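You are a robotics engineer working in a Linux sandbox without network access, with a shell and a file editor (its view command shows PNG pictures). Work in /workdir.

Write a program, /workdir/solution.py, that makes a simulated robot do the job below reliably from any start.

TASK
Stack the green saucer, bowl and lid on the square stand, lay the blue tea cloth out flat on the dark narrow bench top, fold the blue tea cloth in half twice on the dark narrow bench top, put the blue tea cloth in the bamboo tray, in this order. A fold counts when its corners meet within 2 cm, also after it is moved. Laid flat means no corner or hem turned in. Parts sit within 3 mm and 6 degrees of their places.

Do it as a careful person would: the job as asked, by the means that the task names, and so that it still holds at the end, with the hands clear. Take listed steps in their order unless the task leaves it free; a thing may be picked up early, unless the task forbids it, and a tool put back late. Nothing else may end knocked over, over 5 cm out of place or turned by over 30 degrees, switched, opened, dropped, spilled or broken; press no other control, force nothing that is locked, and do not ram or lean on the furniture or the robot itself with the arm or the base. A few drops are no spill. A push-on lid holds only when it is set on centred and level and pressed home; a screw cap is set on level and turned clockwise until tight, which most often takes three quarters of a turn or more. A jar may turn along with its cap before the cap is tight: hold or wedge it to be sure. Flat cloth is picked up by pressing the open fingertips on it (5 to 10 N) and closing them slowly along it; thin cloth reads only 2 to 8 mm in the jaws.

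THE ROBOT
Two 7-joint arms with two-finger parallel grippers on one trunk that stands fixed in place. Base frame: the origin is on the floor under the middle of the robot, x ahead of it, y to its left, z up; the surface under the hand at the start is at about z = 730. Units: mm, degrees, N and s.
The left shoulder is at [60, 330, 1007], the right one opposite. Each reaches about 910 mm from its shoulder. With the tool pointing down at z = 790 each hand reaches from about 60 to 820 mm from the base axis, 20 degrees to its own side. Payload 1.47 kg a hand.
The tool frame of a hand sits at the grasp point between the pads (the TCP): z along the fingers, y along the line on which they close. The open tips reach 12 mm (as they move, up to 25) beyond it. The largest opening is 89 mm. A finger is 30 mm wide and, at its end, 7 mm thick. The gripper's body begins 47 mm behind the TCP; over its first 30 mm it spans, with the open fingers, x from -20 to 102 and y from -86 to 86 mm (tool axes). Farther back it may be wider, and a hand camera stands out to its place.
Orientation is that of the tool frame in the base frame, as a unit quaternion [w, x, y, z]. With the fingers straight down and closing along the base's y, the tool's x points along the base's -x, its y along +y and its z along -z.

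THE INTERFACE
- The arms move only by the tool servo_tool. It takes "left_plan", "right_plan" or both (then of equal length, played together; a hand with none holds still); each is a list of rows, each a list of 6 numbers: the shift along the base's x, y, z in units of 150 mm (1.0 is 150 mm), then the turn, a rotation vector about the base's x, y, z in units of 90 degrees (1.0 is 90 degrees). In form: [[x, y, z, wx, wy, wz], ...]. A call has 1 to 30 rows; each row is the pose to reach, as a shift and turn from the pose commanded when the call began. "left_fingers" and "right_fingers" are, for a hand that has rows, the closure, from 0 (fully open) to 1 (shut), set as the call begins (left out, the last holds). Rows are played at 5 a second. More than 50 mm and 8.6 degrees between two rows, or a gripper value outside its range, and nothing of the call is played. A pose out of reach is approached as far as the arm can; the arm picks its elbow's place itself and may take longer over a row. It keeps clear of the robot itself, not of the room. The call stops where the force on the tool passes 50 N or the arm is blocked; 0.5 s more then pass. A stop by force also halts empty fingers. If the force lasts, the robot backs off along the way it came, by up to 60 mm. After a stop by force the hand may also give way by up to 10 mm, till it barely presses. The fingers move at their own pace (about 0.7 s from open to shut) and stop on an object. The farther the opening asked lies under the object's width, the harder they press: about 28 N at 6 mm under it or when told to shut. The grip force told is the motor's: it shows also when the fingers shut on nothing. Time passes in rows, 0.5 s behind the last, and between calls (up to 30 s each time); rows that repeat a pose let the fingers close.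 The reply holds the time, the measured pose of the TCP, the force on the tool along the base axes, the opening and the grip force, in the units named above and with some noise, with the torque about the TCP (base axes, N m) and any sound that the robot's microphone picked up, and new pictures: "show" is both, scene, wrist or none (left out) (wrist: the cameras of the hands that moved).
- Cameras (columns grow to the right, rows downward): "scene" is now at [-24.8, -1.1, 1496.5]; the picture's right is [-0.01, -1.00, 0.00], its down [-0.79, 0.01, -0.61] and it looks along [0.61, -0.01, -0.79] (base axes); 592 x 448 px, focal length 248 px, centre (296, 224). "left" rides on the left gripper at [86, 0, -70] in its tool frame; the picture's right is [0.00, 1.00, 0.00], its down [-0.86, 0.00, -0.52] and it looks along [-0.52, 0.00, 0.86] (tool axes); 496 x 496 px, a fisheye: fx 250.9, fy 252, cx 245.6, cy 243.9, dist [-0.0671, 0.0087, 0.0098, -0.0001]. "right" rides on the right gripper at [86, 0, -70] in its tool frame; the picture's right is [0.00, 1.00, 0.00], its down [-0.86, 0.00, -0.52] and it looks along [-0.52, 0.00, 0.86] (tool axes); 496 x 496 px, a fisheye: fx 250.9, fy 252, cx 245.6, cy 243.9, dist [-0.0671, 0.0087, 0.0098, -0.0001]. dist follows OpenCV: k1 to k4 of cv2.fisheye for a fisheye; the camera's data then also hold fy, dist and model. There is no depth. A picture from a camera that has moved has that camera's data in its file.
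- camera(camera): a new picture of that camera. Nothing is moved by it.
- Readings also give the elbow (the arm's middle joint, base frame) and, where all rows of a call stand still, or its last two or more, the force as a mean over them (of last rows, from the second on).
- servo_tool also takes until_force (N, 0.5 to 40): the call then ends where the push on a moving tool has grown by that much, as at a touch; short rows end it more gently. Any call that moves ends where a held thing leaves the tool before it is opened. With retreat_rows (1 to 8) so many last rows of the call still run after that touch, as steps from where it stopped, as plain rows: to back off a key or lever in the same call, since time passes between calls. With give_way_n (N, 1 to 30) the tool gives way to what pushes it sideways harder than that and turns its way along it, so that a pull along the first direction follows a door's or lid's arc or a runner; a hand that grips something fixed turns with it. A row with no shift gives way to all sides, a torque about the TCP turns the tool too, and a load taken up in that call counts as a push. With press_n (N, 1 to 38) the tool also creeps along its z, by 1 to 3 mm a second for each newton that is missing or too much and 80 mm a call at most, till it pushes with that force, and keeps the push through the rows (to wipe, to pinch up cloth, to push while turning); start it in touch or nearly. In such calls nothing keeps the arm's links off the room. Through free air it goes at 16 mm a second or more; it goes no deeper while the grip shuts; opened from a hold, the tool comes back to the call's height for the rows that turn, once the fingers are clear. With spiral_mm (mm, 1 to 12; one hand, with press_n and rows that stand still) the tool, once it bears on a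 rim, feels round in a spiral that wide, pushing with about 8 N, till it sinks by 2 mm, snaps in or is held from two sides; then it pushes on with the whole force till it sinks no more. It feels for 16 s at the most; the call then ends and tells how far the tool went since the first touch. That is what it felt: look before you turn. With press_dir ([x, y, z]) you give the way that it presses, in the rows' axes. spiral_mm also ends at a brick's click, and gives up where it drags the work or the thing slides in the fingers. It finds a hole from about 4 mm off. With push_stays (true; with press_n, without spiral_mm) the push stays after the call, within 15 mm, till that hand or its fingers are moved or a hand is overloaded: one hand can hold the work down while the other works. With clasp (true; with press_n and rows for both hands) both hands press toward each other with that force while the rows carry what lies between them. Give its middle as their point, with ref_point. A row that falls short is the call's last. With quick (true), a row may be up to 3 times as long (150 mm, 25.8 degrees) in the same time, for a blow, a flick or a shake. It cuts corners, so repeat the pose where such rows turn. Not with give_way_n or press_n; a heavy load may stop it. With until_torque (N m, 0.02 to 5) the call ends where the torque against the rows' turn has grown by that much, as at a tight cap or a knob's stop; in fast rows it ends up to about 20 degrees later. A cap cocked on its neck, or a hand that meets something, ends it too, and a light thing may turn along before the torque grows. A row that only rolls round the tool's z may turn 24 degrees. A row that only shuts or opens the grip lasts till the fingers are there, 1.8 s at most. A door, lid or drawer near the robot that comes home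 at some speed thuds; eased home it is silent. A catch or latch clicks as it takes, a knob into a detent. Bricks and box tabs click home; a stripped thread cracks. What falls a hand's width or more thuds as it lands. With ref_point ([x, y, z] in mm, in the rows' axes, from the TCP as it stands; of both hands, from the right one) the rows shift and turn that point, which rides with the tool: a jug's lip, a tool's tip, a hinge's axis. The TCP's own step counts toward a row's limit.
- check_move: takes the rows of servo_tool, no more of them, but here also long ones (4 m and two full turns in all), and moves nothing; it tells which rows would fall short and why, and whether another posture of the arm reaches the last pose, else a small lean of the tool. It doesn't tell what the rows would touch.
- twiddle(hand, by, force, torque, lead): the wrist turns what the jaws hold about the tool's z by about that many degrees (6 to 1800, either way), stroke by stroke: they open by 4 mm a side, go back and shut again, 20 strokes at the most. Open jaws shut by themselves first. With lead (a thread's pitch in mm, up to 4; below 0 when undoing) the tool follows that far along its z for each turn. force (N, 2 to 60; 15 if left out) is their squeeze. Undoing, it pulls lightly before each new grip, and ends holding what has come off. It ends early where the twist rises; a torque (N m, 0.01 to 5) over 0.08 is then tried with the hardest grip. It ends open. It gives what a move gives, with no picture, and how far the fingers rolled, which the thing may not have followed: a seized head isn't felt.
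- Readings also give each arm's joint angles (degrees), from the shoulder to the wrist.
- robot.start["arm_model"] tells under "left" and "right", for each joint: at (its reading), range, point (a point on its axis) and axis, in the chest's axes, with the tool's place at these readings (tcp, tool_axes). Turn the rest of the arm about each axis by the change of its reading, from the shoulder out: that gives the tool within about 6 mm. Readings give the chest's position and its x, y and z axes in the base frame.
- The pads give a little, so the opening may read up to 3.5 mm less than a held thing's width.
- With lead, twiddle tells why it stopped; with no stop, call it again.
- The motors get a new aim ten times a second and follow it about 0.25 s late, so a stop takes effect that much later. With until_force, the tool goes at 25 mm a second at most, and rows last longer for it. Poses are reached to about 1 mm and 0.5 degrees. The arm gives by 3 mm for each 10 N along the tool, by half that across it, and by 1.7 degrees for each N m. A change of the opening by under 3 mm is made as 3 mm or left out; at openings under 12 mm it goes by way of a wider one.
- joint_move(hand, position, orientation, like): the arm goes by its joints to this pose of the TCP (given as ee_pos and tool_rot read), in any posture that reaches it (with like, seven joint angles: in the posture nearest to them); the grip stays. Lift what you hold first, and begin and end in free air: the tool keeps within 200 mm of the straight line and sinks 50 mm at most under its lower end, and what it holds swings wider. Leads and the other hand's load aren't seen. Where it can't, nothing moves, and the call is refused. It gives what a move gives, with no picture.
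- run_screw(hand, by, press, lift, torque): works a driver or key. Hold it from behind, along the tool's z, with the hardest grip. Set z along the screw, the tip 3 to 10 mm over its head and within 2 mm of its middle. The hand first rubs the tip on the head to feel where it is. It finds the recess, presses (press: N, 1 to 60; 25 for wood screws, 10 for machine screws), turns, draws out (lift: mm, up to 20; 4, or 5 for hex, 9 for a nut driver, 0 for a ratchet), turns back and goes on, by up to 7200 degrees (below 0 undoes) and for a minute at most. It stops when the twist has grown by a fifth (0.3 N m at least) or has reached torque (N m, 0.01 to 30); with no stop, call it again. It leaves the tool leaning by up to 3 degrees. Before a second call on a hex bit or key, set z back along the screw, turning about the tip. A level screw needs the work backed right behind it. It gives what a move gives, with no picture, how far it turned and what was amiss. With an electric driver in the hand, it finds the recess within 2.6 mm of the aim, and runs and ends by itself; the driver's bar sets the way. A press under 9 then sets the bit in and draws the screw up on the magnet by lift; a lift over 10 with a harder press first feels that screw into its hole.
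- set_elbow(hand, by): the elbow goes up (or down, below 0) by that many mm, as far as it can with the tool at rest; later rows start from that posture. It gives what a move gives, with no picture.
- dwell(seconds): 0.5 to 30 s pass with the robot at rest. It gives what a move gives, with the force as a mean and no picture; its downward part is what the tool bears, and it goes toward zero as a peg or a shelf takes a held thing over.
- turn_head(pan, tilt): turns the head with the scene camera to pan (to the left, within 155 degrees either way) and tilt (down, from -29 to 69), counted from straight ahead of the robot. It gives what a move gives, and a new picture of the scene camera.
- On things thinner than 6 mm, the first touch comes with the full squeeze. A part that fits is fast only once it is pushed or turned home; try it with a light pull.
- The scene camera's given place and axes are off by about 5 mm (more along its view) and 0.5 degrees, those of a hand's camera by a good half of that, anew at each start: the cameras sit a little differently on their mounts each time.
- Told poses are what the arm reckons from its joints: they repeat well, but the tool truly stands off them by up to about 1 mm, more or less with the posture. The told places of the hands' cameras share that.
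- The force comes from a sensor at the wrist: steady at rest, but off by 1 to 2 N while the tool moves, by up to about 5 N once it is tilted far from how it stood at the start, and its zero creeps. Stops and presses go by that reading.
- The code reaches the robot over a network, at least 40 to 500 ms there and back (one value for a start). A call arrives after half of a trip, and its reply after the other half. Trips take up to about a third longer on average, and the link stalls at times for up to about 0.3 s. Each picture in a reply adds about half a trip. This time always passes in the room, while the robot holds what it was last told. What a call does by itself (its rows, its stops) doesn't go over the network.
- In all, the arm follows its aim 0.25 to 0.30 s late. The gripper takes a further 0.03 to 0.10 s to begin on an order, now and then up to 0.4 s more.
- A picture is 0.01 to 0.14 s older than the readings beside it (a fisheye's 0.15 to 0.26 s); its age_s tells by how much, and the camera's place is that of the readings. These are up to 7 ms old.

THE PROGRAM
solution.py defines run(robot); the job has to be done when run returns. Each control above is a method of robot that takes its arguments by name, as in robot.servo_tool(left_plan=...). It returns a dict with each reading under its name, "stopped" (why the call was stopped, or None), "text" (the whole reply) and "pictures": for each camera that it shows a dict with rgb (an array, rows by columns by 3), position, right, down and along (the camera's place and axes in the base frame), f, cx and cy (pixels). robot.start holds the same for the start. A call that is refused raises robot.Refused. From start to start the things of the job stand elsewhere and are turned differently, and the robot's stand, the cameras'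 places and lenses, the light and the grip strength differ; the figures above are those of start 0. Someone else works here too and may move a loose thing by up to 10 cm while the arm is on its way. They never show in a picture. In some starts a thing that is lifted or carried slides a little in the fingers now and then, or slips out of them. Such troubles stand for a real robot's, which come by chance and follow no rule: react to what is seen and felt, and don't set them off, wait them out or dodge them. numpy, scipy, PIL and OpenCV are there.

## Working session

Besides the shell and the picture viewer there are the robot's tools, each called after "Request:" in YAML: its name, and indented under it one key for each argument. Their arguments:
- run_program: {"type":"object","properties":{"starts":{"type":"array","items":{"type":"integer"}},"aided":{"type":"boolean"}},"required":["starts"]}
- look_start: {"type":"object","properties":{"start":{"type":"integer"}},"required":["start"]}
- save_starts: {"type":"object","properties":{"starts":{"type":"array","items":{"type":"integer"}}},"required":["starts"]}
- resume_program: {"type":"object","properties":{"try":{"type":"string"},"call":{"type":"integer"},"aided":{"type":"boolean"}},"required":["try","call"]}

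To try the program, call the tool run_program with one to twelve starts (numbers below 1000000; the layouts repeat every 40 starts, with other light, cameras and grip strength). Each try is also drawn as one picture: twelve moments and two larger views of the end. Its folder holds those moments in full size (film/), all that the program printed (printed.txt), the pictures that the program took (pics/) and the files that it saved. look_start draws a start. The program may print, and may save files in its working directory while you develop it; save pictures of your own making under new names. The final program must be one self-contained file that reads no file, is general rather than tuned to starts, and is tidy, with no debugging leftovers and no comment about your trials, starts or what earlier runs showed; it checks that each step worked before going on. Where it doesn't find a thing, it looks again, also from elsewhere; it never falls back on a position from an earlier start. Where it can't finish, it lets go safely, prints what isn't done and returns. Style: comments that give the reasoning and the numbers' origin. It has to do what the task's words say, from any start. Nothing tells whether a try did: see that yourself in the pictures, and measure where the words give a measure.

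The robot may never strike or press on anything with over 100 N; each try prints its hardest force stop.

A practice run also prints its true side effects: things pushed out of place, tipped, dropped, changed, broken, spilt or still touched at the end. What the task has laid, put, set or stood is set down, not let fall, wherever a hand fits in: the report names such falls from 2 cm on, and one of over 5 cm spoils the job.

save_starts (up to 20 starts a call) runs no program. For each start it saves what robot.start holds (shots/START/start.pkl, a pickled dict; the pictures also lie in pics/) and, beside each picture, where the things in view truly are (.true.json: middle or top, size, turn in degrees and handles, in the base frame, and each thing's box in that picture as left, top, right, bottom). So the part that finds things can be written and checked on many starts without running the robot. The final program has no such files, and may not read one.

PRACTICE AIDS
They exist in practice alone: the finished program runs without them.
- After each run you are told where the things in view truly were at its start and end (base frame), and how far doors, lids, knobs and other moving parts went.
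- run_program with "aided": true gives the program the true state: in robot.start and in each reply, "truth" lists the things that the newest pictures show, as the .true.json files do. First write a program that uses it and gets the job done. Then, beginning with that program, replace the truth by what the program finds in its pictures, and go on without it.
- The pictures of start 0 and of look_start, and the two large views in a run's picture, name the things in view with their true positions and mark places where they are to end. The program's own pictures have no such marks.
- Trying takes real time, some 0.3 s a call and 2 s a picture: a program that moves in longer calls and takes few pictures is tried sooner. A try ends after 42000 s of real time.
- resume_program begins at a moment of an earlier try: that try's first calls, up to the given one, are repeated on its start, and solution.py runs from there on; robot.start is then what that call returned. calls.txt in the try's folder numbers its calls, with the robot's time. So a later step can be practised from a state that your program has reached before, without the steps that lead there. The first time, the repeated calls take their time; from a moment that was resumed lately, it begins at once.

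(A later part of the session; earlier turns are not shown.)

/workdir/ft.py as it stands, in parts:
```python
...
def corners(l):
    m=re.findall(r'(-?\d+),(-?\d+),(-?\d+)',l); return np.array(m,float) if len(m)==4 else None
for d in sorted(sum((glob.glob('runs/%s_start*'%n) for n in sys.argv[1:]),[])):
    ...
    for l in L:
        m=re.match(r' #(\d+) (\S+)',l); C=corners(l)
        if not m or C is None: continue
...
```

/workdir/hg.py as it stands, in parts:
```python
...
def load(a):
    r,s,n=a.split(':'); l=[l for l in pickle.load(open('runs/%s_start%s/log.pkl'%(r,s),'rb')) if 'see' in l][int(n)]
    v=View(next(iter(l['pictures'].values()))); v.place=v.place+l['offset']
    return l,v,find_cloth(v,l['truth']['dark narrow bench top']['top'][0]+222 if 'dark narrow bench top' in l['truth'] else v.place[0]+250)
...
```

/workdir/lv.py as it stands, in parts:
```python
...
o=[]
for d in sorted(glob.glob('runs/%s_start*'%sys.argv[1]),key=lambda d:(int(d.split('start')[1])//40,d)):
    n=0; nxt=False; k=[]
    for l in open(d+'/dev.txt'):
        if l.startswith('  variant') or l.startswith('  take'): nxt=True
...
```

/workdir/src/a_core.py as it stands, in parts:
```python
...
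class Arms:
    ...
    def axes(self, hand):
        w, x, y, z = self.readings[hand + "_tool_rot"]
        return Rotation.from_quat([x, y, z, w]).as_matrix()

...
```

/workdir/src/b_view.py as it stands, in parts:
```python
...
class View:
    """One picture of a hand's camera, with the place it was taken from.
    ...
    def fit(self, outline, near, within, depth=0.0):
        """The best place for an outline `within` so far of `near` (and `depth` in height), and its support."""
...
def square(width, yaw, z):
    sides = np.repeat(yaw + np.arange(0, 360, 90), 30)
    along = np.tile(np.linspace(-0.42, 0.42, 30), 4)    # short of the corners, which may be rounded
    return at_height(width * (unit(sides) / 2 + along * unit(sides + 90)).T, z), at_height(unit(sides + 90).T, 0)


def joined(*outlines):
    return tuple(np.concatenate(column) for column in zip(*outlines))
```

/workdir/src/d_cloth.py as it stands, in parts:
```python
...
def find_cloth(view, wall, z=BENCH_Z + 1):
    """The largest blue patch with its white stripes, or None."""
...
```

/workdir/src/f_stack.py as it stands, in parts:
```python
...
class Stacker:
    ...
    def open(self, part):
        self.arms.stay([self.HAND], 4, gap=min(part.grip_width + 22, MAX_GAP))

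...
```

```bash
cd /workdir; cat > f2.py <<'E'
# f2.py run: fold 2 and the transfer, as signed offsets of the top half (u: away from the 2nd fold, v: sideways), z of the corners
import sys,glob,re,numpy as np
def corners(l):
    m=re.findall(r'(-?\d+),(-?\d+),(-?\d+)',l); return np.array(m,float) if len(m)==4 else None
for d in sorted(sum((glob.glob('runs/%s_start*'%n) for n in sys.argv[1:]),[]),key=lambda d:int(d.split('start')[1])):
    L=open(d+'/dev.txt').read().split('\n'); o=[]; top=None; nl=0
    for l in L:
        if l.startswith('STACKED'): o.append('e%s %s'%(l.split()[3],l.split()[-1]))
        if l.startswith('  take'): nl+=1
        if l.startswith('  !!'): o.append('!'+l.split()[-1])
        m=re.match(r' #(\d+) (\S+)',l); C=corners(l)
        if not m or C is None: continue
        t=m[2]
        if top is None and re.match(r'up-?\d',t): top=np.argsort(C[:,0])[:2]; bot=np.argsort(C[:,0])[2:]; o.append('lays%d %s len%.0f'%(nl,t,C[bot,0].mean()-C[top,0].mean())); continue
        if top is None: continue
        if t=='taut': o.append(l.split('|')[1].split('f0')[1].split('far')[0] if 'f0' in l else ''); continue
        if t=='over': o.append(' '.join(l.split('moved')[1].split())+'\n     ' if 'moved' in l else ''); continue
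        if 'SPREAD' not in l or t=='END': continue
        off=(C[top].mean(0)-C[bot].mean(0))
        o.append('%s%+.0f,%+.0f z%.0f(%s)'%('' if t=='see' else t[:3]+':',off[0],off[1],np.ptp(C[:,2]),l.split('SPREAD')[1].split()[0][:-2]))
    print(d[9:].replace('start',''),' '.join(o))
E
python3 f2.py 073; grep -h FAILED runs/073_*/printed.txt
```

```text
1 e200 V0 !reach
19 e350 V0 lays1 up13 len272  0.7 -0.1 f1 -35.1 0.9  35.8 end 216.3 lean [-10. 0.3]
      +3,-3 z2(8) pat:+4,-2 z2(9) +4,-2 z2(9) +3,-2 z2(8) und:+4,-2 z2(9) shu:+2,-4 z3(10) in:+66,-55 z13(91) +65,-54 z15(91) pat:+64,-52 z20(90) +64,-52 z20(90)
23 e299 V0 !reach
28 e299 V0 !reach
45 e300 V1 lays3 up9 len274  -2.1 -0.6 f1 -32.2 -1.3  30.1 end 227.9 lean [-10. 0.3]
      +14,+0 z2(18) pat:+14,+1 z2(19) +14,+1 z2(19) -2,+12 z2(18) und:-2,+13 z2(18) shu:-4,+9 z3(19) in:-6,+4 z2(27) -6,+4 z2(26)
49 e404 V1 !empty lays2 up12 len271  -3.3 0.5 f1 -40.8 0.5  37.5 end 213.0 lean [-10. 0.2]
      +17,-2 z1(21) pat:+18,-2 z2(22) +18,-2 z2(22) -0,+16 z2(21) und:-0,+16 z2(21) shu:-0,+16 z2(20) in:+0,+6 z2(10) +0,+6 z2(10)
64 e299 V1 lays1 up13 len273  0.1 -0.5 f1 -37.2 -1.3  37.3 end 213.4 lean [-10. 0.4]
      -2,+0 z2(7) pat:-2,+0 z2(7) -2,+0 z2(7) -0,-2 z2(7) und:+0,-2 z2(6) shu:+0,-2 z2(6)
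66 e304 V1 lays2 up12 len269  -3.8 -0.3 f1 -38.1 0.0  34.3 end 219.5 lean [-10. 0.6]
      +8,-2 z2(11) pat:+8,-2 z2(11) +8,-2 z2(11) +0,+7 z2(10) und:+0,+8 z2(11) shu:+0,+8 z2(11) in:-1,+5 z2(7) -1,+4 z3(7)
83 e202 V2 !reach
95 e398 V2 lays2 up12 len271  1.0 0.4 f1 -39.1 0.3  40.0 end 207.9 lean [-10. 0.4]
      +0,-4 z3(6) pat:+0,-4 z3(6) +0,-4 z3(6) -4,+0 z3(7) up1:-4,+0 z3(7) shu:-4,+0 z3(7) han:+16,-4 z10(23) in:-3,-4 z4(8) -3,-4 z4(8)
98 e406 V2 lays1 up12 len268  -4.6 -2.8 f1 -41.0 -3.0  36.4 end 215.1 lean [-10. 0.2]
      +19,+2 z1(25) pat:+19,+2 z0(25) +19,+2 z0(25) +1,-19 z1(25) up1:+1,-19 z1(25) shu:-1,-18 z1(24) han:+23,-23 z20(45) in:+24,-7 z1(38) +24,-7 z1(38)
105 e352 V2 lays2 up13 len270  -0.8 -0.6 f1 -38.3 1.6  37.4 end 213.1 lean [-10. 0.4]
      +3,-8 z12(14) pat:+3,-7 z10(12) +3,-7 z10(12) -8,-3 z11(14) up1:-6,-3 z11(13) shu:-8,-2 z11(13) han:+16,-8 z12(22) in:+2,-8 z11(14) +2,-8 z10(14)
FAILED Failed('the cloth was not found')
FAILED Disturbed('there is no room for the hands')
FAILED Failed('the cloth was not found')
FAILED Failed('the cloth was not found')
FAILED Disturbed('there is no room for the hands')
FAILED Disturbed('there is no room for the hands')
FAILED Disturbed('the fingers are empty')
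FAILED Disturbed('there is no room for the hands')
FAILED Failed('the cloth was not found')
FAILED Disturbed('there is no room for the hands')
FAILED Disturbed('there is no room for the hands')
```

```bash
cd /workdir; for s in 1 23 28 83; do echo == $s; grep -B3 -A3 '!!' runs/073_start$s/dev.txt | cut -c1-230; done; echo; for s in 19 45 49 64 66 95 98 105; do echo == $s; grep -A4 -E '#[0-9]+ up[0-9]' runs/073_start$s/dev.txt | head -5 | cut -c1-170; done
```

```text
== 1
 #53 pinched gap 2.3 2.1 | 293,-90,1 293,54,1 427,128,1 418,-129,22 top43 op0.48 
 #55 taut    gap 2.3 2.1 | 337,-139,63 364,107,81 355,128,230 386,-123,236 top281 op0.14 L 248 151 253 181 D 315 278 
   [58] right hand out of reach, approached as far as the arm can: row 10 (row 10: the arm would meet the robot's body; short by 4.0 mm and 0.0 degrees)
  !! out of reach
 #76 END     gap 40.3 40.0 | 147,-231,-729 194,-121,-680 168,82,-683 271,-29,-667 top-654 op0.35 real 384
== 23
 #73 pinched gap 2.2 1.9 | 311,-48,2 341,194,1 569,179,38 585,-57,1 top39 op0.81 L 244 231 239 274 D 346 350 
 #75 taut    gap 2.2 1.9 | 462,-74,231 452,-62,69 446,197,61 452,199,228 top283 op0.10 L 163 259 167 273 D 320 306 
   [78] left hand out of reach, approached as far as the arm can: row 13 (row 13: the arm would meet the robot's body; short by 5.0 mm and 0.0 degrees)
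  !! out of reach
 #97 END     gap 40.3 40.0 | 245,73,-729 385,-104,-708 286,-107,-729 216,-8,-729 top-678 op0.26 real 582
== 28
 #43 pinched gap 2.0 2.0 | 498,-18,1 425,65,2 543,119,1 540,-140,1 top47 op0.39 
 #45 taut    gap 2.0 2.0 | 454,-134,52 454,116,78 451,129,245 448,-144,242 top282 op0.13 L 251 168 273 190 D 326 307 
   [48] right hand out of reach, approached as far as the arm can: row 13 (row 13: the arm would meet the robot's body; short by 4.0 mm and 0.0 degrees)
  !! out of reach
 #66 END     gap 40.0 40.0 | 181,-232,-729 384,-138,-722 279,36,-728 230,-126,-706 top-669 op0.39 real 306
== 83
 #53 pinched gap 2.4 2.0 | 298,-103,2 295,31,0 415,128,1 397,-135,1 top50 op0.43 
 #55 taut    gap 2.4 2.0 | 352,-129,49 355,123,77 362,131,234 358,-140,243 top283 op0.11 L 254 157 271 194 D 319 311 
   [58] right hand out of reach, approached as far as the arm can: row 11 (row 11: the arm would meet the robot's body; short by 5.0 mm and 0.0 degrees)
  !! out of reach
 #76 END     gap 40.4 40.0 | 137,-249,-729 159,-95,-683 203,37,-681 233,-119,-711 top-643 op0.25 real 375

== 19
 #119 up13    gap 26.7 86.0 | 343,99,12 614,92,3 617,93,2 343,98,9 top19 op0.50 PAIRS 3 3 
 #125 shut    gap 26.7 2.4 | 349,100,20 614,92,3 617,93,2 346,98,15 top25 op0.50 PAIRS 3 6 
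 #128 taut    gap 26.7 2.0 | 321,101,54 577,95,3 580,96,2 317,100,47 top56 op0.48 PAIRS 3 8 f0 0.7 -0.1 f1 -35.1 0.9 far 616.5 yaw -1.8
 #131 over    gap 26.7 2.0 | 578,88,23 577,94,3 580,96,2 562,88,30 top30 op0.26 SPREAD 34.2 moved 35.8 end 216.3 lean [-10.    0.3]
 #136 see     gap 26.7 40.0 | 586,91,2 578,95,2 580,96,1 578,94,3 top19 op0.26 SPREAD 8.9 | d 140 140 w 147 140 dent 4.3
== 45
 #210 up9     gap 26.6 88.4 | 572,51,1 297,61,0 294,62,1 567,53,1 top15 op0.51 PAIRS 3 5 
 #216 shut    gap 26.6 2.2 | 572,51,1 296,62,7 293,63,10 566,53,1 top15 op0.50 PAIRS 4 6 
 #219 taut    gap 26.6 1.9 | 542,52,1 275,62,39 273,63,43 536,53,1 top52 op0.48 PAIRS 5 6 f0 -2.1 -0.6 f1 -32.2 -1.3 far 570.7 yaw -1.9
 #223 over    gap 26.6 1.9 | 544,52,1 541,43,29 544,48,30 539,54,1 top30 op0.24 SPREAD 30.1 moved 30.1 end 227.9 lean [-10.    0.3]
 #228 see     gap 26.6 40.0 | 544,52,1 553,54,3 558,53,3 540,55,1 top18 op0.26 SPREAD 18.2 | d 147 144 w 151 141 dent 4.8
== 49
 #190 up12    gap 27.3 86.1 | 390,54,14 659,50,2 663,49,2 390,54,9 top23 op0.49 PAIRS 4 5 
 #196 shut    gap 27.3 2.1 | 395,53,22 659,50,2 663,49,2 391,52,15 top28 op0.48 PAIRS 4 8 
 #199 taut    gap 27.3 2.1 | 367,55,57 622,51,2 626,51,1 362,54,50 top61 op0.47 PAIRS 4 9 f0 -3.3 0.5 f1 -40.8 0.5 far 666.1 yaw -1.3
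 #202 over    gap 27.3 2.1 | 629,44,33 622,51,2 626,50,2 605,48,39 top39 op0.24 SPREAD 42.6 moved 37.5 end 213.0 lean [-10.    0.2]
 #207 see     gap 27.3 39.9 | 643,48,1 622,51,2 626,50,1 639,50,2 top17 op0.27 SPREAD 21.2 | d 149 148 w 152 141 dent 3.4
== 64
 #130 up13    gap 26.8 86.1 | 290,157,11 561,146,3 563,148,2 288,157,8 top19 op0.50 PAIRS 3 4 
 #136 shut    gap 26.8 2.1 | 294,158,18 561,146,3 563,148,2 292,156,14 top25 op0.49 PAIRS 3 5 
 #139 taut    gap 26.8 2.1 | 265,160,52 524,147,3 527,149,2 262,158,47 top57 op0.48 PAIRS 4 6 f0 0.1 -0.5 f1 -37.2 -1.3 far 561.4 yaw -2.5
 #142 over    gap 26.8 2.1 | 521,144,22 524,147,3 527,149,3 513,143,22 top29 op0.26 SPREAD 24.4 moved 37.3 end 213.4 lean [-10.    0.4]
 #147 see     gap 26.8 40.0 | 527,147,4 524,147,2 527,149,2 520,149,4 top12 op0.26 SPREAD 7.3 | d 137 143 w 146 142 dent 3.5
== 66
 #140 up12    gap 27.1 85.7 | 566,46,3 559,46,2 292,57,12 295,61,10 top22 op0.48 PAIRS 5 7 
 #146 shut    gap 27.1 1.9 | 566,46,3 559,46,1 296,57,17 298,60,16 top23 op0.48 PAIRS 4 7 
 #149 taut    gap 27.1 1.9 | 532,49,3 526,48,2 270,61,52 272,64,50 top56 op0.47 PAIRS 4 6 f0 -3.8 -0.3 f1 -38.1 0.0 far 566.8 yaw -3.3
 #152 over    gap 27.1 1.9 | 532,49,3 526,48,2 525,45,27 530,46,20 top30 op0.25 SPREAD 25.3 moved 34.3 end 219.5 lean [-10.    0.6]
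 #157 see     gap 27.1 40.1 | 532,49,2 526,48,1 536,45,3 537,47,2 top17 op0.26 SPREAD 11.1 | d 147 150 w 149 142 dent 3.7
== 95
 #161 up12    gap 26.9 86.4 | 669,68,2 663,66,1 393,74,7 397,76,8 top17 op0.50 PAIRS 5 6 
 #167 shut    gap 26.9 1.9 | 669,68,2 663,66,1 397,73,18 399,74,17 top24 op0.50 PAIRS 2 6 
 #170 taut    gap 26.9 1.9 | 629,70,2 624,68,1 366,74,51 368,76,50 top58 op0.47 PAIRS 3 5 f0 1.0 0.4 f1 -39.1 0.3 far 667.1 yaw -2.4
 #173 over    gap 26.9 1.9 | 629,70,2 624,68,1 593,65,35 621,61,23 top35 op0.26 SPREAD 49.1 moved 40.0 end 207.9 lean [-10.    0.4]
 #178 see     gap 26.9 40.0 | 629,70,2 624,68,1 626,65,4 627,65,3 top11 op0.26 SPREAD 6.2 | d 145 141 w 144 142 dent 4.3
== 98
 #118 up12    gap 27.4 85.7 | 390,103,15 658,100,2 661,96,1 392,103,11 top23 op0.48 PAIRS 4 5 
 #124 shut    gap 27.4 2.2 | 394,102,23 658,100,2 661,96,1 394,102,16 top28 op0.48 PAIRS 5 7 
 #127 taut    gap 27.4 2.2 | 366,104,58 621,100,2 625,96,1 365,103,50 top61 op0.46 PAIRS 6 8 f0 -4.6 -2.8 f1 -41.0 -3.0 far 666.9 yaw -1.0
 #130 over    gap 27.4 2.2 | 632,94,34 621,100,2 625,96,1 606,97,39 top39 op0.23 SPREAD 42.5 moved 36.4 end 215.1 lean [-10.    0.2]
 #135 see     gap 27.4 40.0 | 646,99,1 621,101,2 625,96,1 638,101,1 top18 op0.26 SPREAD 25.1 | d 147 150 w 152 141 dent 3.8
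== 105
 #167 up13    gap 27.2 85.5 | 337,110,4 343,111,5 612,109,2 609,109,1 top21 op0.50 PAIRS 3 6 
 #173 shut    gap 27.2 2.0 | 339,111,13 343,112,13 612,109,2 609,109,1 top25 op0.49 PAIRS 3 4 
 #176 taut    gap 27.2 2.0 | 308,112,47 313,112,45 575,112,2 572,112,1 top58 op0.48 PAIRS 3 5 f0 -0.8 -0.6 f1 -38.3 1.6 far 613.9 yaw -2.2
 #179 over    gap 27.2 2.0 | 554,103,36 560,106,28 575,112,2 572,112,1 top36 op0.25 SPREAD 41.0 moved 37.4 end 213.1 lean [-10.    0.4]
 #184 see     gap 27.2 40.0 | 577,105,13 576,104,12 575,112,2 572,112,1 top13 op0.26 SPREAD 14.8 | d 148 145 w 145 144 dent 3.9
```

```bash
cd /workdir; cat src/c_find.py | sed -n 1,57p; cat src/c_find.py | sed -n 82,140p; cat src/b_view.py | sed -n 1,121p
```

```text
# ---------------------------------------------------------------- finding the rigid things

class Part(NamedTuple):
    """A round part. Heights count from its foot."""
    name: str
    rings: tuple        # (radius, height) of the circles that show from above, the widest first
    height: float
    red: tuple          # range of its glaze's ln(R/G); the bench has about +0.2
    grip_height: float  # of the TCP: the pads on the rim or the knob, the fingertips off the seat
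    grip_width: float
    seat: float         # of its foot above the bench, once it is stacked
    lip: float          # seen aslant in the fingers, its thick lip makes it look this much too far away

    @property
    def radius(self):
        return self.rings[0][0]

    @property
    def outline(self):
        return joined(*(circle(*ring) for ring in self.rings))


PARTS = (Part("green saucer", ((40.2, 18.5), (34.3, 18.5), (18.2, 10)), 19, (-0.7, -0.33), 23.5, 80, 9, 0.9),
         Part("bowl", ((36.2, 47), (27.3, 39.5)), 47, (-0.32, -0.08), 40, 72, 14, 1.8),
         Part("lid", ((30.2, 2), (9, 24.5)), 26, (-0.55, -0.2), 42, 18, 54, 0.4))
STAND_WIDTH, STAND_HEIGHT, RECESS_RADIUS = 120.0, 14.0, 24.0
TRAY_WIDTH, TRAY_HEIGHT, TRAY_FLOOR = 190.0, 18.0, 5.0


class Square(NamedTuple):
    """Where the stand or the tray is: the middle of its foot, and its yaw."""
    place: np.ndarray
    yaw: float


def stand_outline(yaw):
    return joined(square(STAND_WIDTH, yaw, STAND_HEIGHT), circle(RECESS_RADIUS, STAND_HEIGHT))


def tray_outline(yaw):
    return square(TRAY_WIDTH, yaw, TRAY_HEIGHT)


def find_wall(view):
    """The x at which the bench's brown ends at the grey wall, or None."""
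    xs = np.arange(50.0, 1200.0)
    points = np.stack(np.meshgrid(xs, view.place[1] + np.arange(-80, 81, 4), [BENCH_Z], indexing="ij"), -1)
    brown = np.cumsum((view.sample(view.red - view.blue, points) > 0.15).mean(axis=(1, 2)))
    ends = np.arange(int(BENCH_DEPTH), len(xs) - 30)
    before = (brown[ends] - brown[ends - int(BENCH_DEPTH)]) / BENCH_DEPTH
    behind = (brown[ends + 30] - brown[ends]) / 30
    best = np.argmax(before - behind)
    return xs[ends[best]] if before[best] - behind[best] > 0.45 else None




def fit_square(view, outline_at, near, yaws, within):
    """The best Square near a place, of these yaws and then refined, and its support."""
    places = at_height(grid(near, within, 1.5).reshape(-1, 2), BENCH_Z)
    supports = np.array([view.support(outline_at(yaw), places) for yaw in yaws])
    yaw, place = (values[i] for values, i in zip((yaws, places), np.unravel_index(supports.argmax(), supports.shape)))
    change, support = climb(lambda c: view.support(outline_at(yaw + c[2]), place + [c[0], c[1], 0]), [1.0, 1.0, 1.0])
    return Square(place + [change[0], change[1], 0], yaw + change[2]), support


def find_stand(view, wall):
    """The stand's wood is much like the bench's, so it is found by its recess and then by its sides."""
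    points, free = bench_points(view, wall, BENCH_Z, 2.0)
    free &= view.sample(view.red - view.blue, points + [0, 0, STAND_HEIGHT]) > 0.3
    rings = np.zeros(free.shape)
    rings[free] = view.support(tuple(part[::2] for part in circle(RECESS_RADIUS, STAND_HEIGHT)), points[free])
    peaks = np.flatnonzero((rings == ndimage.maximum_filter(rings, 15)) & (rings > 0.12))
    fits = [fit_square(view, stand_outline, points.reshape(-1, 3)[i], np.arange(0, 90, 2.0), 1.5)
            for i in peaks[np.argsort(-rings.flat[peaks])[:4]]]
    return best_of(fits, 0.3)


def find_tray(view, wall):
    """The tray is a square patch of wood that is much brighter and yellower than the bench."""
    points, free = bench_points(view, wall, BENCH_Z + TRAY_HEIGHT, 2.0)
    yellow = view.sample(view.light - 2 * view.blue, points)
    fits = []
    for patch in blobs(free & (yellow > np.percentile(yellow[free], 30) + 0.4), points, 12000, 45000):
        centre, _, yaw = cv2.minAreaRect(patch[:, :2].astype(np.float32))
        fits.append(fit_square(view, tray_outline, centre, yaw + np.arange(-2, 2.1), 6))
    return best_of(fits, 0.45)


def glazed(view, part, place):
    """Whether the part's green is seen at this place."""
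    inside = place + np.vstack([circle(share * part.radius, part.rings[0][1])[0] for share in (0.5, 0.7)])
    return view.sees(inside).all() and part.red[0] < np.median(view.sample(view.red, inside)) < part.red[1]


def find_part(view, wall, part, stand):
    """Where a part's foot is, or None: on the bench, or else on the stand, where it may sit askew."""
    points, free = bench_points(view, wall, BENCH_Z + part.rings[0][1], 2.0)
    green = free & (view.sample(view.red, points) < -0.02) & (view.sample(view.blue, points) < 0.02)
    area = np.pi * part.radius ** 2
    fits = [view.fit(part.outline, np.append(patch.mean(0)[:2], BENCH_Z), 16)
            for patch in blobs(green, points, 0.35 * area, 1.7 * area)]
    # A part's own outline has a support of 0.63 or more, and that of another part seldom over 0.55.
    found = best_of([fit for fit in fits if glazed(view, part, fit[0]) and norm(fit[0] - stand) > 70], 0.55)
    if found is None:
        starts = (view.fit(part.outline, stand + [0, 0, z], 60)[0] for z in (part.seat, STAND_HEIGHT))
        fits = [view.fit_tilted(part.outline, start)[::2] for start in starts]
        found = best_of([fit for fit in fits if glazed(view, part, fit[0]) and fit[0][2] > BENCH_Z + 3], 0.55)
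    return found


def best_of(fits, least):
    found, support = max(fits, key=lambda fit: fit[1], default=(None, 0))
    return found if support > least else None


# ---------------------------------------------------------------- pictures

def tints(rgb):
    """Brightness, ln(R/G) and ln(B/G). Shade and exposure hardly change the two ratios."""
    r, g, b = np.moveaxis(np.log(cv2.GaussianBlur(rgb, (0, 0), 1.0) + 4), -1, 0)
    return (r + g + b) / 3, r - g, b - g


def at_height(xy, z):
    xy = np.asarray(xy, float)
    return np.concatenate([xy, np.broadcast_to(np.asarray(z, float)[..., None], xy.shape[:-1] + (1,))], -1)


def grid(centre, half, step):
    """Points in rows along x and columns along y."""
    ticks = np.arange(-round(half / step), round(half / step) + 1) * step
    return np.stack(np.meshgrid(centre[0] + ticks, centre[1] + ticks, indexing="ij"), -1)


class View:
    """One picture of a hand's camera, with the place it was taken from.

    `offset` is how far the camera sits off its told place, along its own axes.
    """

    def __init__(self, picture, offset=(0.0, 0.0, 0.0)):
        self.picture = picture
        self.axes = np.array([picture["right"], picture["down"], picture["along"]], float)
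        self.place = np.array(picture["position"], float) + np.asarray(offset) @ self.axes
        # The gripper's white body fills the foot of the picture and shows the colour cast.
        rgb = np.asarray(picture["rgb"], np.float32)
        white = np.median(rgb[440:470, 200:300].reshape(-1, 3), axis=0)
        self.rgb = rgb * (white.mean() / white)
        self.light, self.red, self.blue = tints(self.rgb)
        # Edges as complex numbers: twice the normal's direction, and a size that levels off toward 1.
        # Wood's grain is mostly in the brightness, so a change of hue counts for more.
        slopes = [np.dot([1j, 1], np.stack(np.gradient(c), 1)) for c in (self.light, 2.5 * self.red, 2.5 * self.blue)]
        size = np.sqrt(sum(np.abs(s) ** 2 for s in slopes)) + 1e-6
        self.edges = sum(s ** 2 for s in slopes) / (size * (size + 0.06))

    def project(self, points):
        """Pixels (column, row) of base-frame points, by OpenCV's fisheye model."""
        pic = self.picture
        ray = (np.asarray(points, float) - self.place) @ self.axes.T
        across = np.maximum(norm(ray[..., :2]), 1e-9)
        angle = np.arctan2(across, ray[..., 2])
        bent = np.minimum(angle, 1.3)   # the polynomial means nothing outside the picture
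        scale = angle * np.polyval([*pic["dist"][::-1], 1.0], bent ** 2) / across
        return np.stack([pic["cx"] + pic["f"] * ray[..., 0] * scale, pic["cy"] + pic["fy"] * ray[..., 1] * scale], -1)

    def sample(self, image, points):
        pixels = self.project(points)
        return ndimage.map_coordinates(image, [pixels[..., 1], pixels[..., 0]], order=1)

    def sees(self, points):
        """Whether points lie within the lens's circle and above row 280, where the fingers begin."""
        pixels = self.project(points)
        return (norm(pixels - 246) < 262) & (pixels.min(-1) > 1) & (pixels[..., 0] < 494) & (pixels[..., 1] < 280)

    def support(self, outline, places):
        """How well an outline runs along the picture's edges, from -1 to 1, at each of these places."""
        points, tangents = outline
        points = np.asarray(places, float)[..., None, :] + points
        pixels = self.project(points)
        along = (self.project(points + tangents) - pixels) @ [1, 1j]
        edges = ndimage.map_coordinates(self.edges, [pixels[..., 1], pixels[..., 0]], order=1)
        return -np.real(edges * np.conj(along / np.abs(along)) ** 2).mean(-1)

    def fit(self, outline, near, within, depth=0.0):
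        """The best place for an outline `within` so far of `near` (and `depth` in height), and its support."""
        step = max(norm(near - self.place) / 160, 1.1)    # a pixel and a half: finer than an edge is wide
        places = np.vstack([at_height(grid(near, within, step).reshape(-1, 2), near[2] + dz)
                            for dz in np.linspace(-depth, depth, 2 * int(depth / step) + 1)])
        best = places[np.argmax(self.support(outline, places))]
        free = np.eye(3)[:3 if depth else 2]
        shift, support = climb(lambda s: self.support(outline, best + s @ free), np.full(len(free), step))
        return best + shift @ free, support

    def fit_tilted(self, outline, near):
        """Like `fit`, for a thing that may be tilted about its outline's middle: place, degrees of tilt, support."""
        middle = outline[0].mean(axis=0)

        def turned(tilt):
            turn = Rotation.from_rotvec([*tilt, 0], degrees=True)
            return turn.apply(outline[0] - middle) + middle, turn.apply(outline[1])

        best = near, 0.0, -1.0
        for tilt in [np.zeros(2), *(10 * unit(np.arange(0, 360, 60)).T)]:
            place = self.fit(turned(tilt), near, 10, depth=6)[0]
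            change, support = climb(lambda c: self.support(turned(tilt + c[3:]), place + c[:3]), [1, 1, 1, 3, 3])
            if support > best[2] and abs(place[2] + change[2] - near[2]) < 12:
                best = place + change[:3], norm(tilt + change[3:]), support
            if support > 0.63:      # as good as a true fit gets
                break
        return best


def climb(score, steps):
    """The change of some parameters, from zero, that gives the nearest peak of a score; and that peak."""
    simplex = np.vstack([np.zeros(len(steps)), np.diag(steps)])
    found = minimize(lambda change: -score(change), simplex[0], method="Nelder-Mead",
                     options={"initial_simplex": simplex, "xatol": 0.03, "fatol": 1e-4})
    return found.x, -found.fun


def circle(radius, z):
    """An outline: its points and their tangents."""
    angles = np.arange(0, 360, 6)
    return at_height(radius * unit(angles).T, z), at_height(unit(angles + 90).T, 0)


def square(width, yaw, z):
    sides = np.repeat(yaw + np.arange(0, 360, 90), 30)
    along = np.tile(np.linspace(-0.42, 0.42, 30), 4)    # short of the corners, which may be rounded
    return at_height(width * (unit(sides) / 2 + along * unit(sides + 90)).T, z), at_height(unit(sides + 90).T, 0)


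def joined(*outlines):
    return tuple(np.concatenate(column) for column in zip(*outlines))
```

```bash
cd /workdir; python3 - <<'E'
import glob,re,numpy as np
L=[];R=[];seen=set()
for f in sorted(glob.glob('runs/0[67]*_start*/dev.txt')):
    l=open(f).readline(); s=f.split('start')[1].split('/')[0]
    m=re.findall(r'array\(\[(.*?)\]\)',l)
    if len(m)==2 and s not in seen:
        seen.add(s); L.append([float(x) for x in m[0].split(',')]); R.append([float(x) for x in m[1].split(',')])
L=np.array(L);R=np.array(R); print(len(L),L.mean(0).round(1),L.std(0).round(1),R.mean(0).round(1),R.std(0).round(1))
E
for s in 19 45 49 64 66 95 98 105; do head -1 runs/073_start$s/dev.txt; done; python3 - <<'E'
import pickle
L=pickle.load(open('/workdir/runs/073_start98/log.pkl','rb'))
print([ (e['n'],list(e['pictures']),e['tag']) for e in L][:12]); print(L[1]['truth'].get('bamboo tray'), L[1]['truth'].get('cloth tray'))
E
```

```text
54 [ 0.6  0.6 -0.6] [1.8 1.6 2.9] [ 0.9  3.6 -4.5] [2.1 1.8 3.3]
edge 350 offset {'left': array([-1.5,  4.3, -0.7]), 'right': array([ 1.4,  5.9, -4.7])} calls 24
edge 300 offset {'left': array([-0.4, -1.9,  0.9]), 'right': array([  2.9,   2.5, -11.2])} calls 24
edge 404 offset {'left': array([ 1.4, -0.9, -5.4]), 'right': array([ 1.9,  5.7, -1.9])} calls 24
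edge 299 offset {'left': array([ 3.2, -0.3,  3.9]), 'right': array([1.2, 3.1, 0.8])} calls 24
edge 304 offset {'left': array([ 0.5,  2.4, -2.6]), 'right': array([-2. ,  5.8, -8. ])} calls 24
edge 398 offset {'left': array([ 1.2,  1.7, -1.8]), 'right': array([ 1.7,  2.4, -4.1])} calls 24
edge 406 offset {'left': array([ 2.4,  0.7, -5.4]), 'right': array([ 2.4,  8.3, -4.7])} calls 24
edge 352 offset {'left': array([ 0.4, -1.7, -5.2]), 'right': array([ 5.3,  4.1, -7.1])} calls 24
[(4, ['left'], 'survey'), (6, ['right'], 'survey'), (8, ['right'], 'survey'), (11, ['right'], 'survey'), (12, ['right'], 'survey'), (16, ['left'], 'survey'), (18, ['left'], 'survey'), (21, ['left'], 'survey'), (24, ['left'], 'survey'), (26, ['left'], 'cloth'), (34, ['left'], 'cloth'), (46, ['left'], 'cloth')]
{'name': 'bamboo tray', 'centre': [600.0, -205.0, 739.0], 'size': [190.0, 190.0, 18.0], 'yaw': -90.0, 'tilt': 0, 'foot_top_z': [730.0, 748.0]} {'name': 'cloth tray', 'top': [600.0, -205.0, 735.0], 'size': [180.0, 180.0], 'yaw': -90.0}
```

```bash
cd /workdir; cat > t19.py <<'E'
import pickle,glob,numpy as np,sys
src=''.join(open(f).read() for f in sorted(glob.glob('src/[a-d]_*.py'))); exec(src)
from multiprocessing import Pool
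OUT={'190':lambda y:square(190,y,18),'190+180':lambda y:joined(square(190,y,18),square(180,y,18)),'190+181@17':lambda y:joined(square(189,y,17),square(181,y,17)),'180':lambda y:square(180,y,18)}
def one(d):
    L=pickle.load(open(d+'/log.pkl','rb')); R=[e for e in L if 'right' in e['pictures']]
    t=R[1]['truth']['bamboo tray']; place=np.array([*t['centre'][:2],730.]); wall=place[0]+247
    sees=[e for e in R if 'see' in e and e['see']<734.5]
    if not sees: return None
    res={}
    for k,o in OUT.items():
        views=[View(e['pictures']['right']) for e in R[1:3]]; fits=[v.fit(o(0),place,10,depth=9) for v in views]
        terms=np.vstack([np.hstack([np.eye(3)[:,:2],-v.axes.T]) for v in views])
        sol=np.linalg.lstsq(terms,np.concatenate([f[0]-place for f in fits]),rcond=None)[0]; off=sol[2:]
        e=sees[0]; c=find_cloth(View(e['pictures']['right'],off),wall,e['see']); C=np.array(e['truth']['blue tea cloth']['own_corners'])
        ys=np.sort(C[:,1]); wl=(c.corners[3,1]-c.corners[0,1])-(ys[2:].mean()-ys[:2].mean())
        e=sees[-1] if sees[-1]['see']<733.5 else sees[0]
        far=np.nan
        for e in sees:
            C=np.array(e['truth']['blue tea cloth']['own_corners'])
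            if np.ptp(C[:,0])>250:
                c=find_cloth(View(e['pictures']['right'],off),wall,e['see']); far=c.corners[1:3,0].mean()-np.sort(C[:,0])[2:].mean()
        res[k]=(-0.52*off[1]+0.86*off[2],fits[0][0][2]-fits[1][0][2],min(f[1] for f in fits),wl,far)
    return d,res
ds=glob.glob('runs/073_*')+glob.glob('runs/067_*')
with Pool(6) as p: rs=[r for r in p.map(one,ds) if r]
np.set_printoptions(precision=1,suppress=True,linewidth=200)
for k in OUT:
    A=np.array([r[1][k] for r in rs]); print(k,'support %.2f'%A[:,2].mean())
    for i,n in((0,'dz'),(1,'diff'),(3,'len'),(4,'far')): print('  ',n,A[:,i],'%.1f %.1f'%(np.nanmean(A[:,i]),np.nanstd(A[:,i])))
E
python3 t19.py
```

```text
190 support 0.80
   dz [ -8.3  -4.5  -7.7  -7.2  -4.6  -9.9 -10.9  -4.8 -11.4  -3.9  -5.6  -7.3  -9.2] -7.3 2.4
   diff [-0.3  0.3 -6.   0.3  0.6 -0.   0.2 -0.2  0.2  0.4  7.6  0.6  0.2] 0.3 2.7
   len [11.8 10.3 13.2  5.6 12.8 15.3  6.2 13.5 19.  13.9  6.7  7.5 13.2] 11.5 3.8
   far [ 7.3  2.4  3.9  1.   5.1  4.2  1.2  3.   7.3  nan -1.9  0.1  2.9] 3.0 2.7
190+180 support 0.77
   dz [ -1.5   2.2  -3.9  -6.7   2.1  -3.  -11.4  -4.7  -4.5   2.9  -2.7  -7.6  -2.5] -3.2 4.0
   diff [-0.2  0.1  0.6 -0.   0.8 -0.3  0.1 -0.1  0.2  0.3  0.2  0.4 -0.3] 0.1 0.3
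   len [ 5.6  4.1  9.7  5.2  6.3  9.   6.6 13.4 12.3  7.3  4.4  8.3  7.3] 7.7 2.7
   far [ 4.2 -0.9  0.8  0.9  1.9  1.   1.5  3.   4.   nan -1.7  0.1 -0.2] 1.2 1.7
190+181@17 support 0.76
   dz [-0.6  3.  -3.5 -6.1  2.7 -2.3 -8.9 -3.8 -3.5  3.7 -2.3 -6.5 -1.9] -2.3 3.6
   diff [ 0.3  0.4  0.7 -0.   0.7  0.4 -4.  -0.3  0.2  0.2  0.4  0.5 -0.2] -0.1 1.2
   len [ 4.6  3.5  9.3  4.2  5.5  8.3  4.6 12.7 11.7  6.9  3.8  6.7  6.7] 6.8 2.8
   far [ 3.9 -1.2  0.7  0.7  1.6  0.7 -0.5  2.6  3.5  nan -1.9 -0.3 -0.3] 0.8 1.7
180 support 0.81
   dz [ 5.2  8.7  2.7 -0.   8.7  3.7 -4.8  1.8  2.2  9.3  4.2 -0.9  4.2] 3.5 3.9
   diff [-0.2  0.1  1.2 -0.3  0.7 -0.1  0.  -0.1  0.1  0.4  0.1  0.3  0.2] 0.2 0.4
   len [-0.  -1.9  3.5 -1.1  0.2  2.9  0.7  7.7  6.1  1.4 -1.7  1.8  1.3] 1.6 2.7
   far [ 1.2 -3.9 -2.3 -2.2 -1.3 -2.2 -1.7 -0.   0.8  nan -4.9 -2.9 -3.2] -1.9 1.7
```

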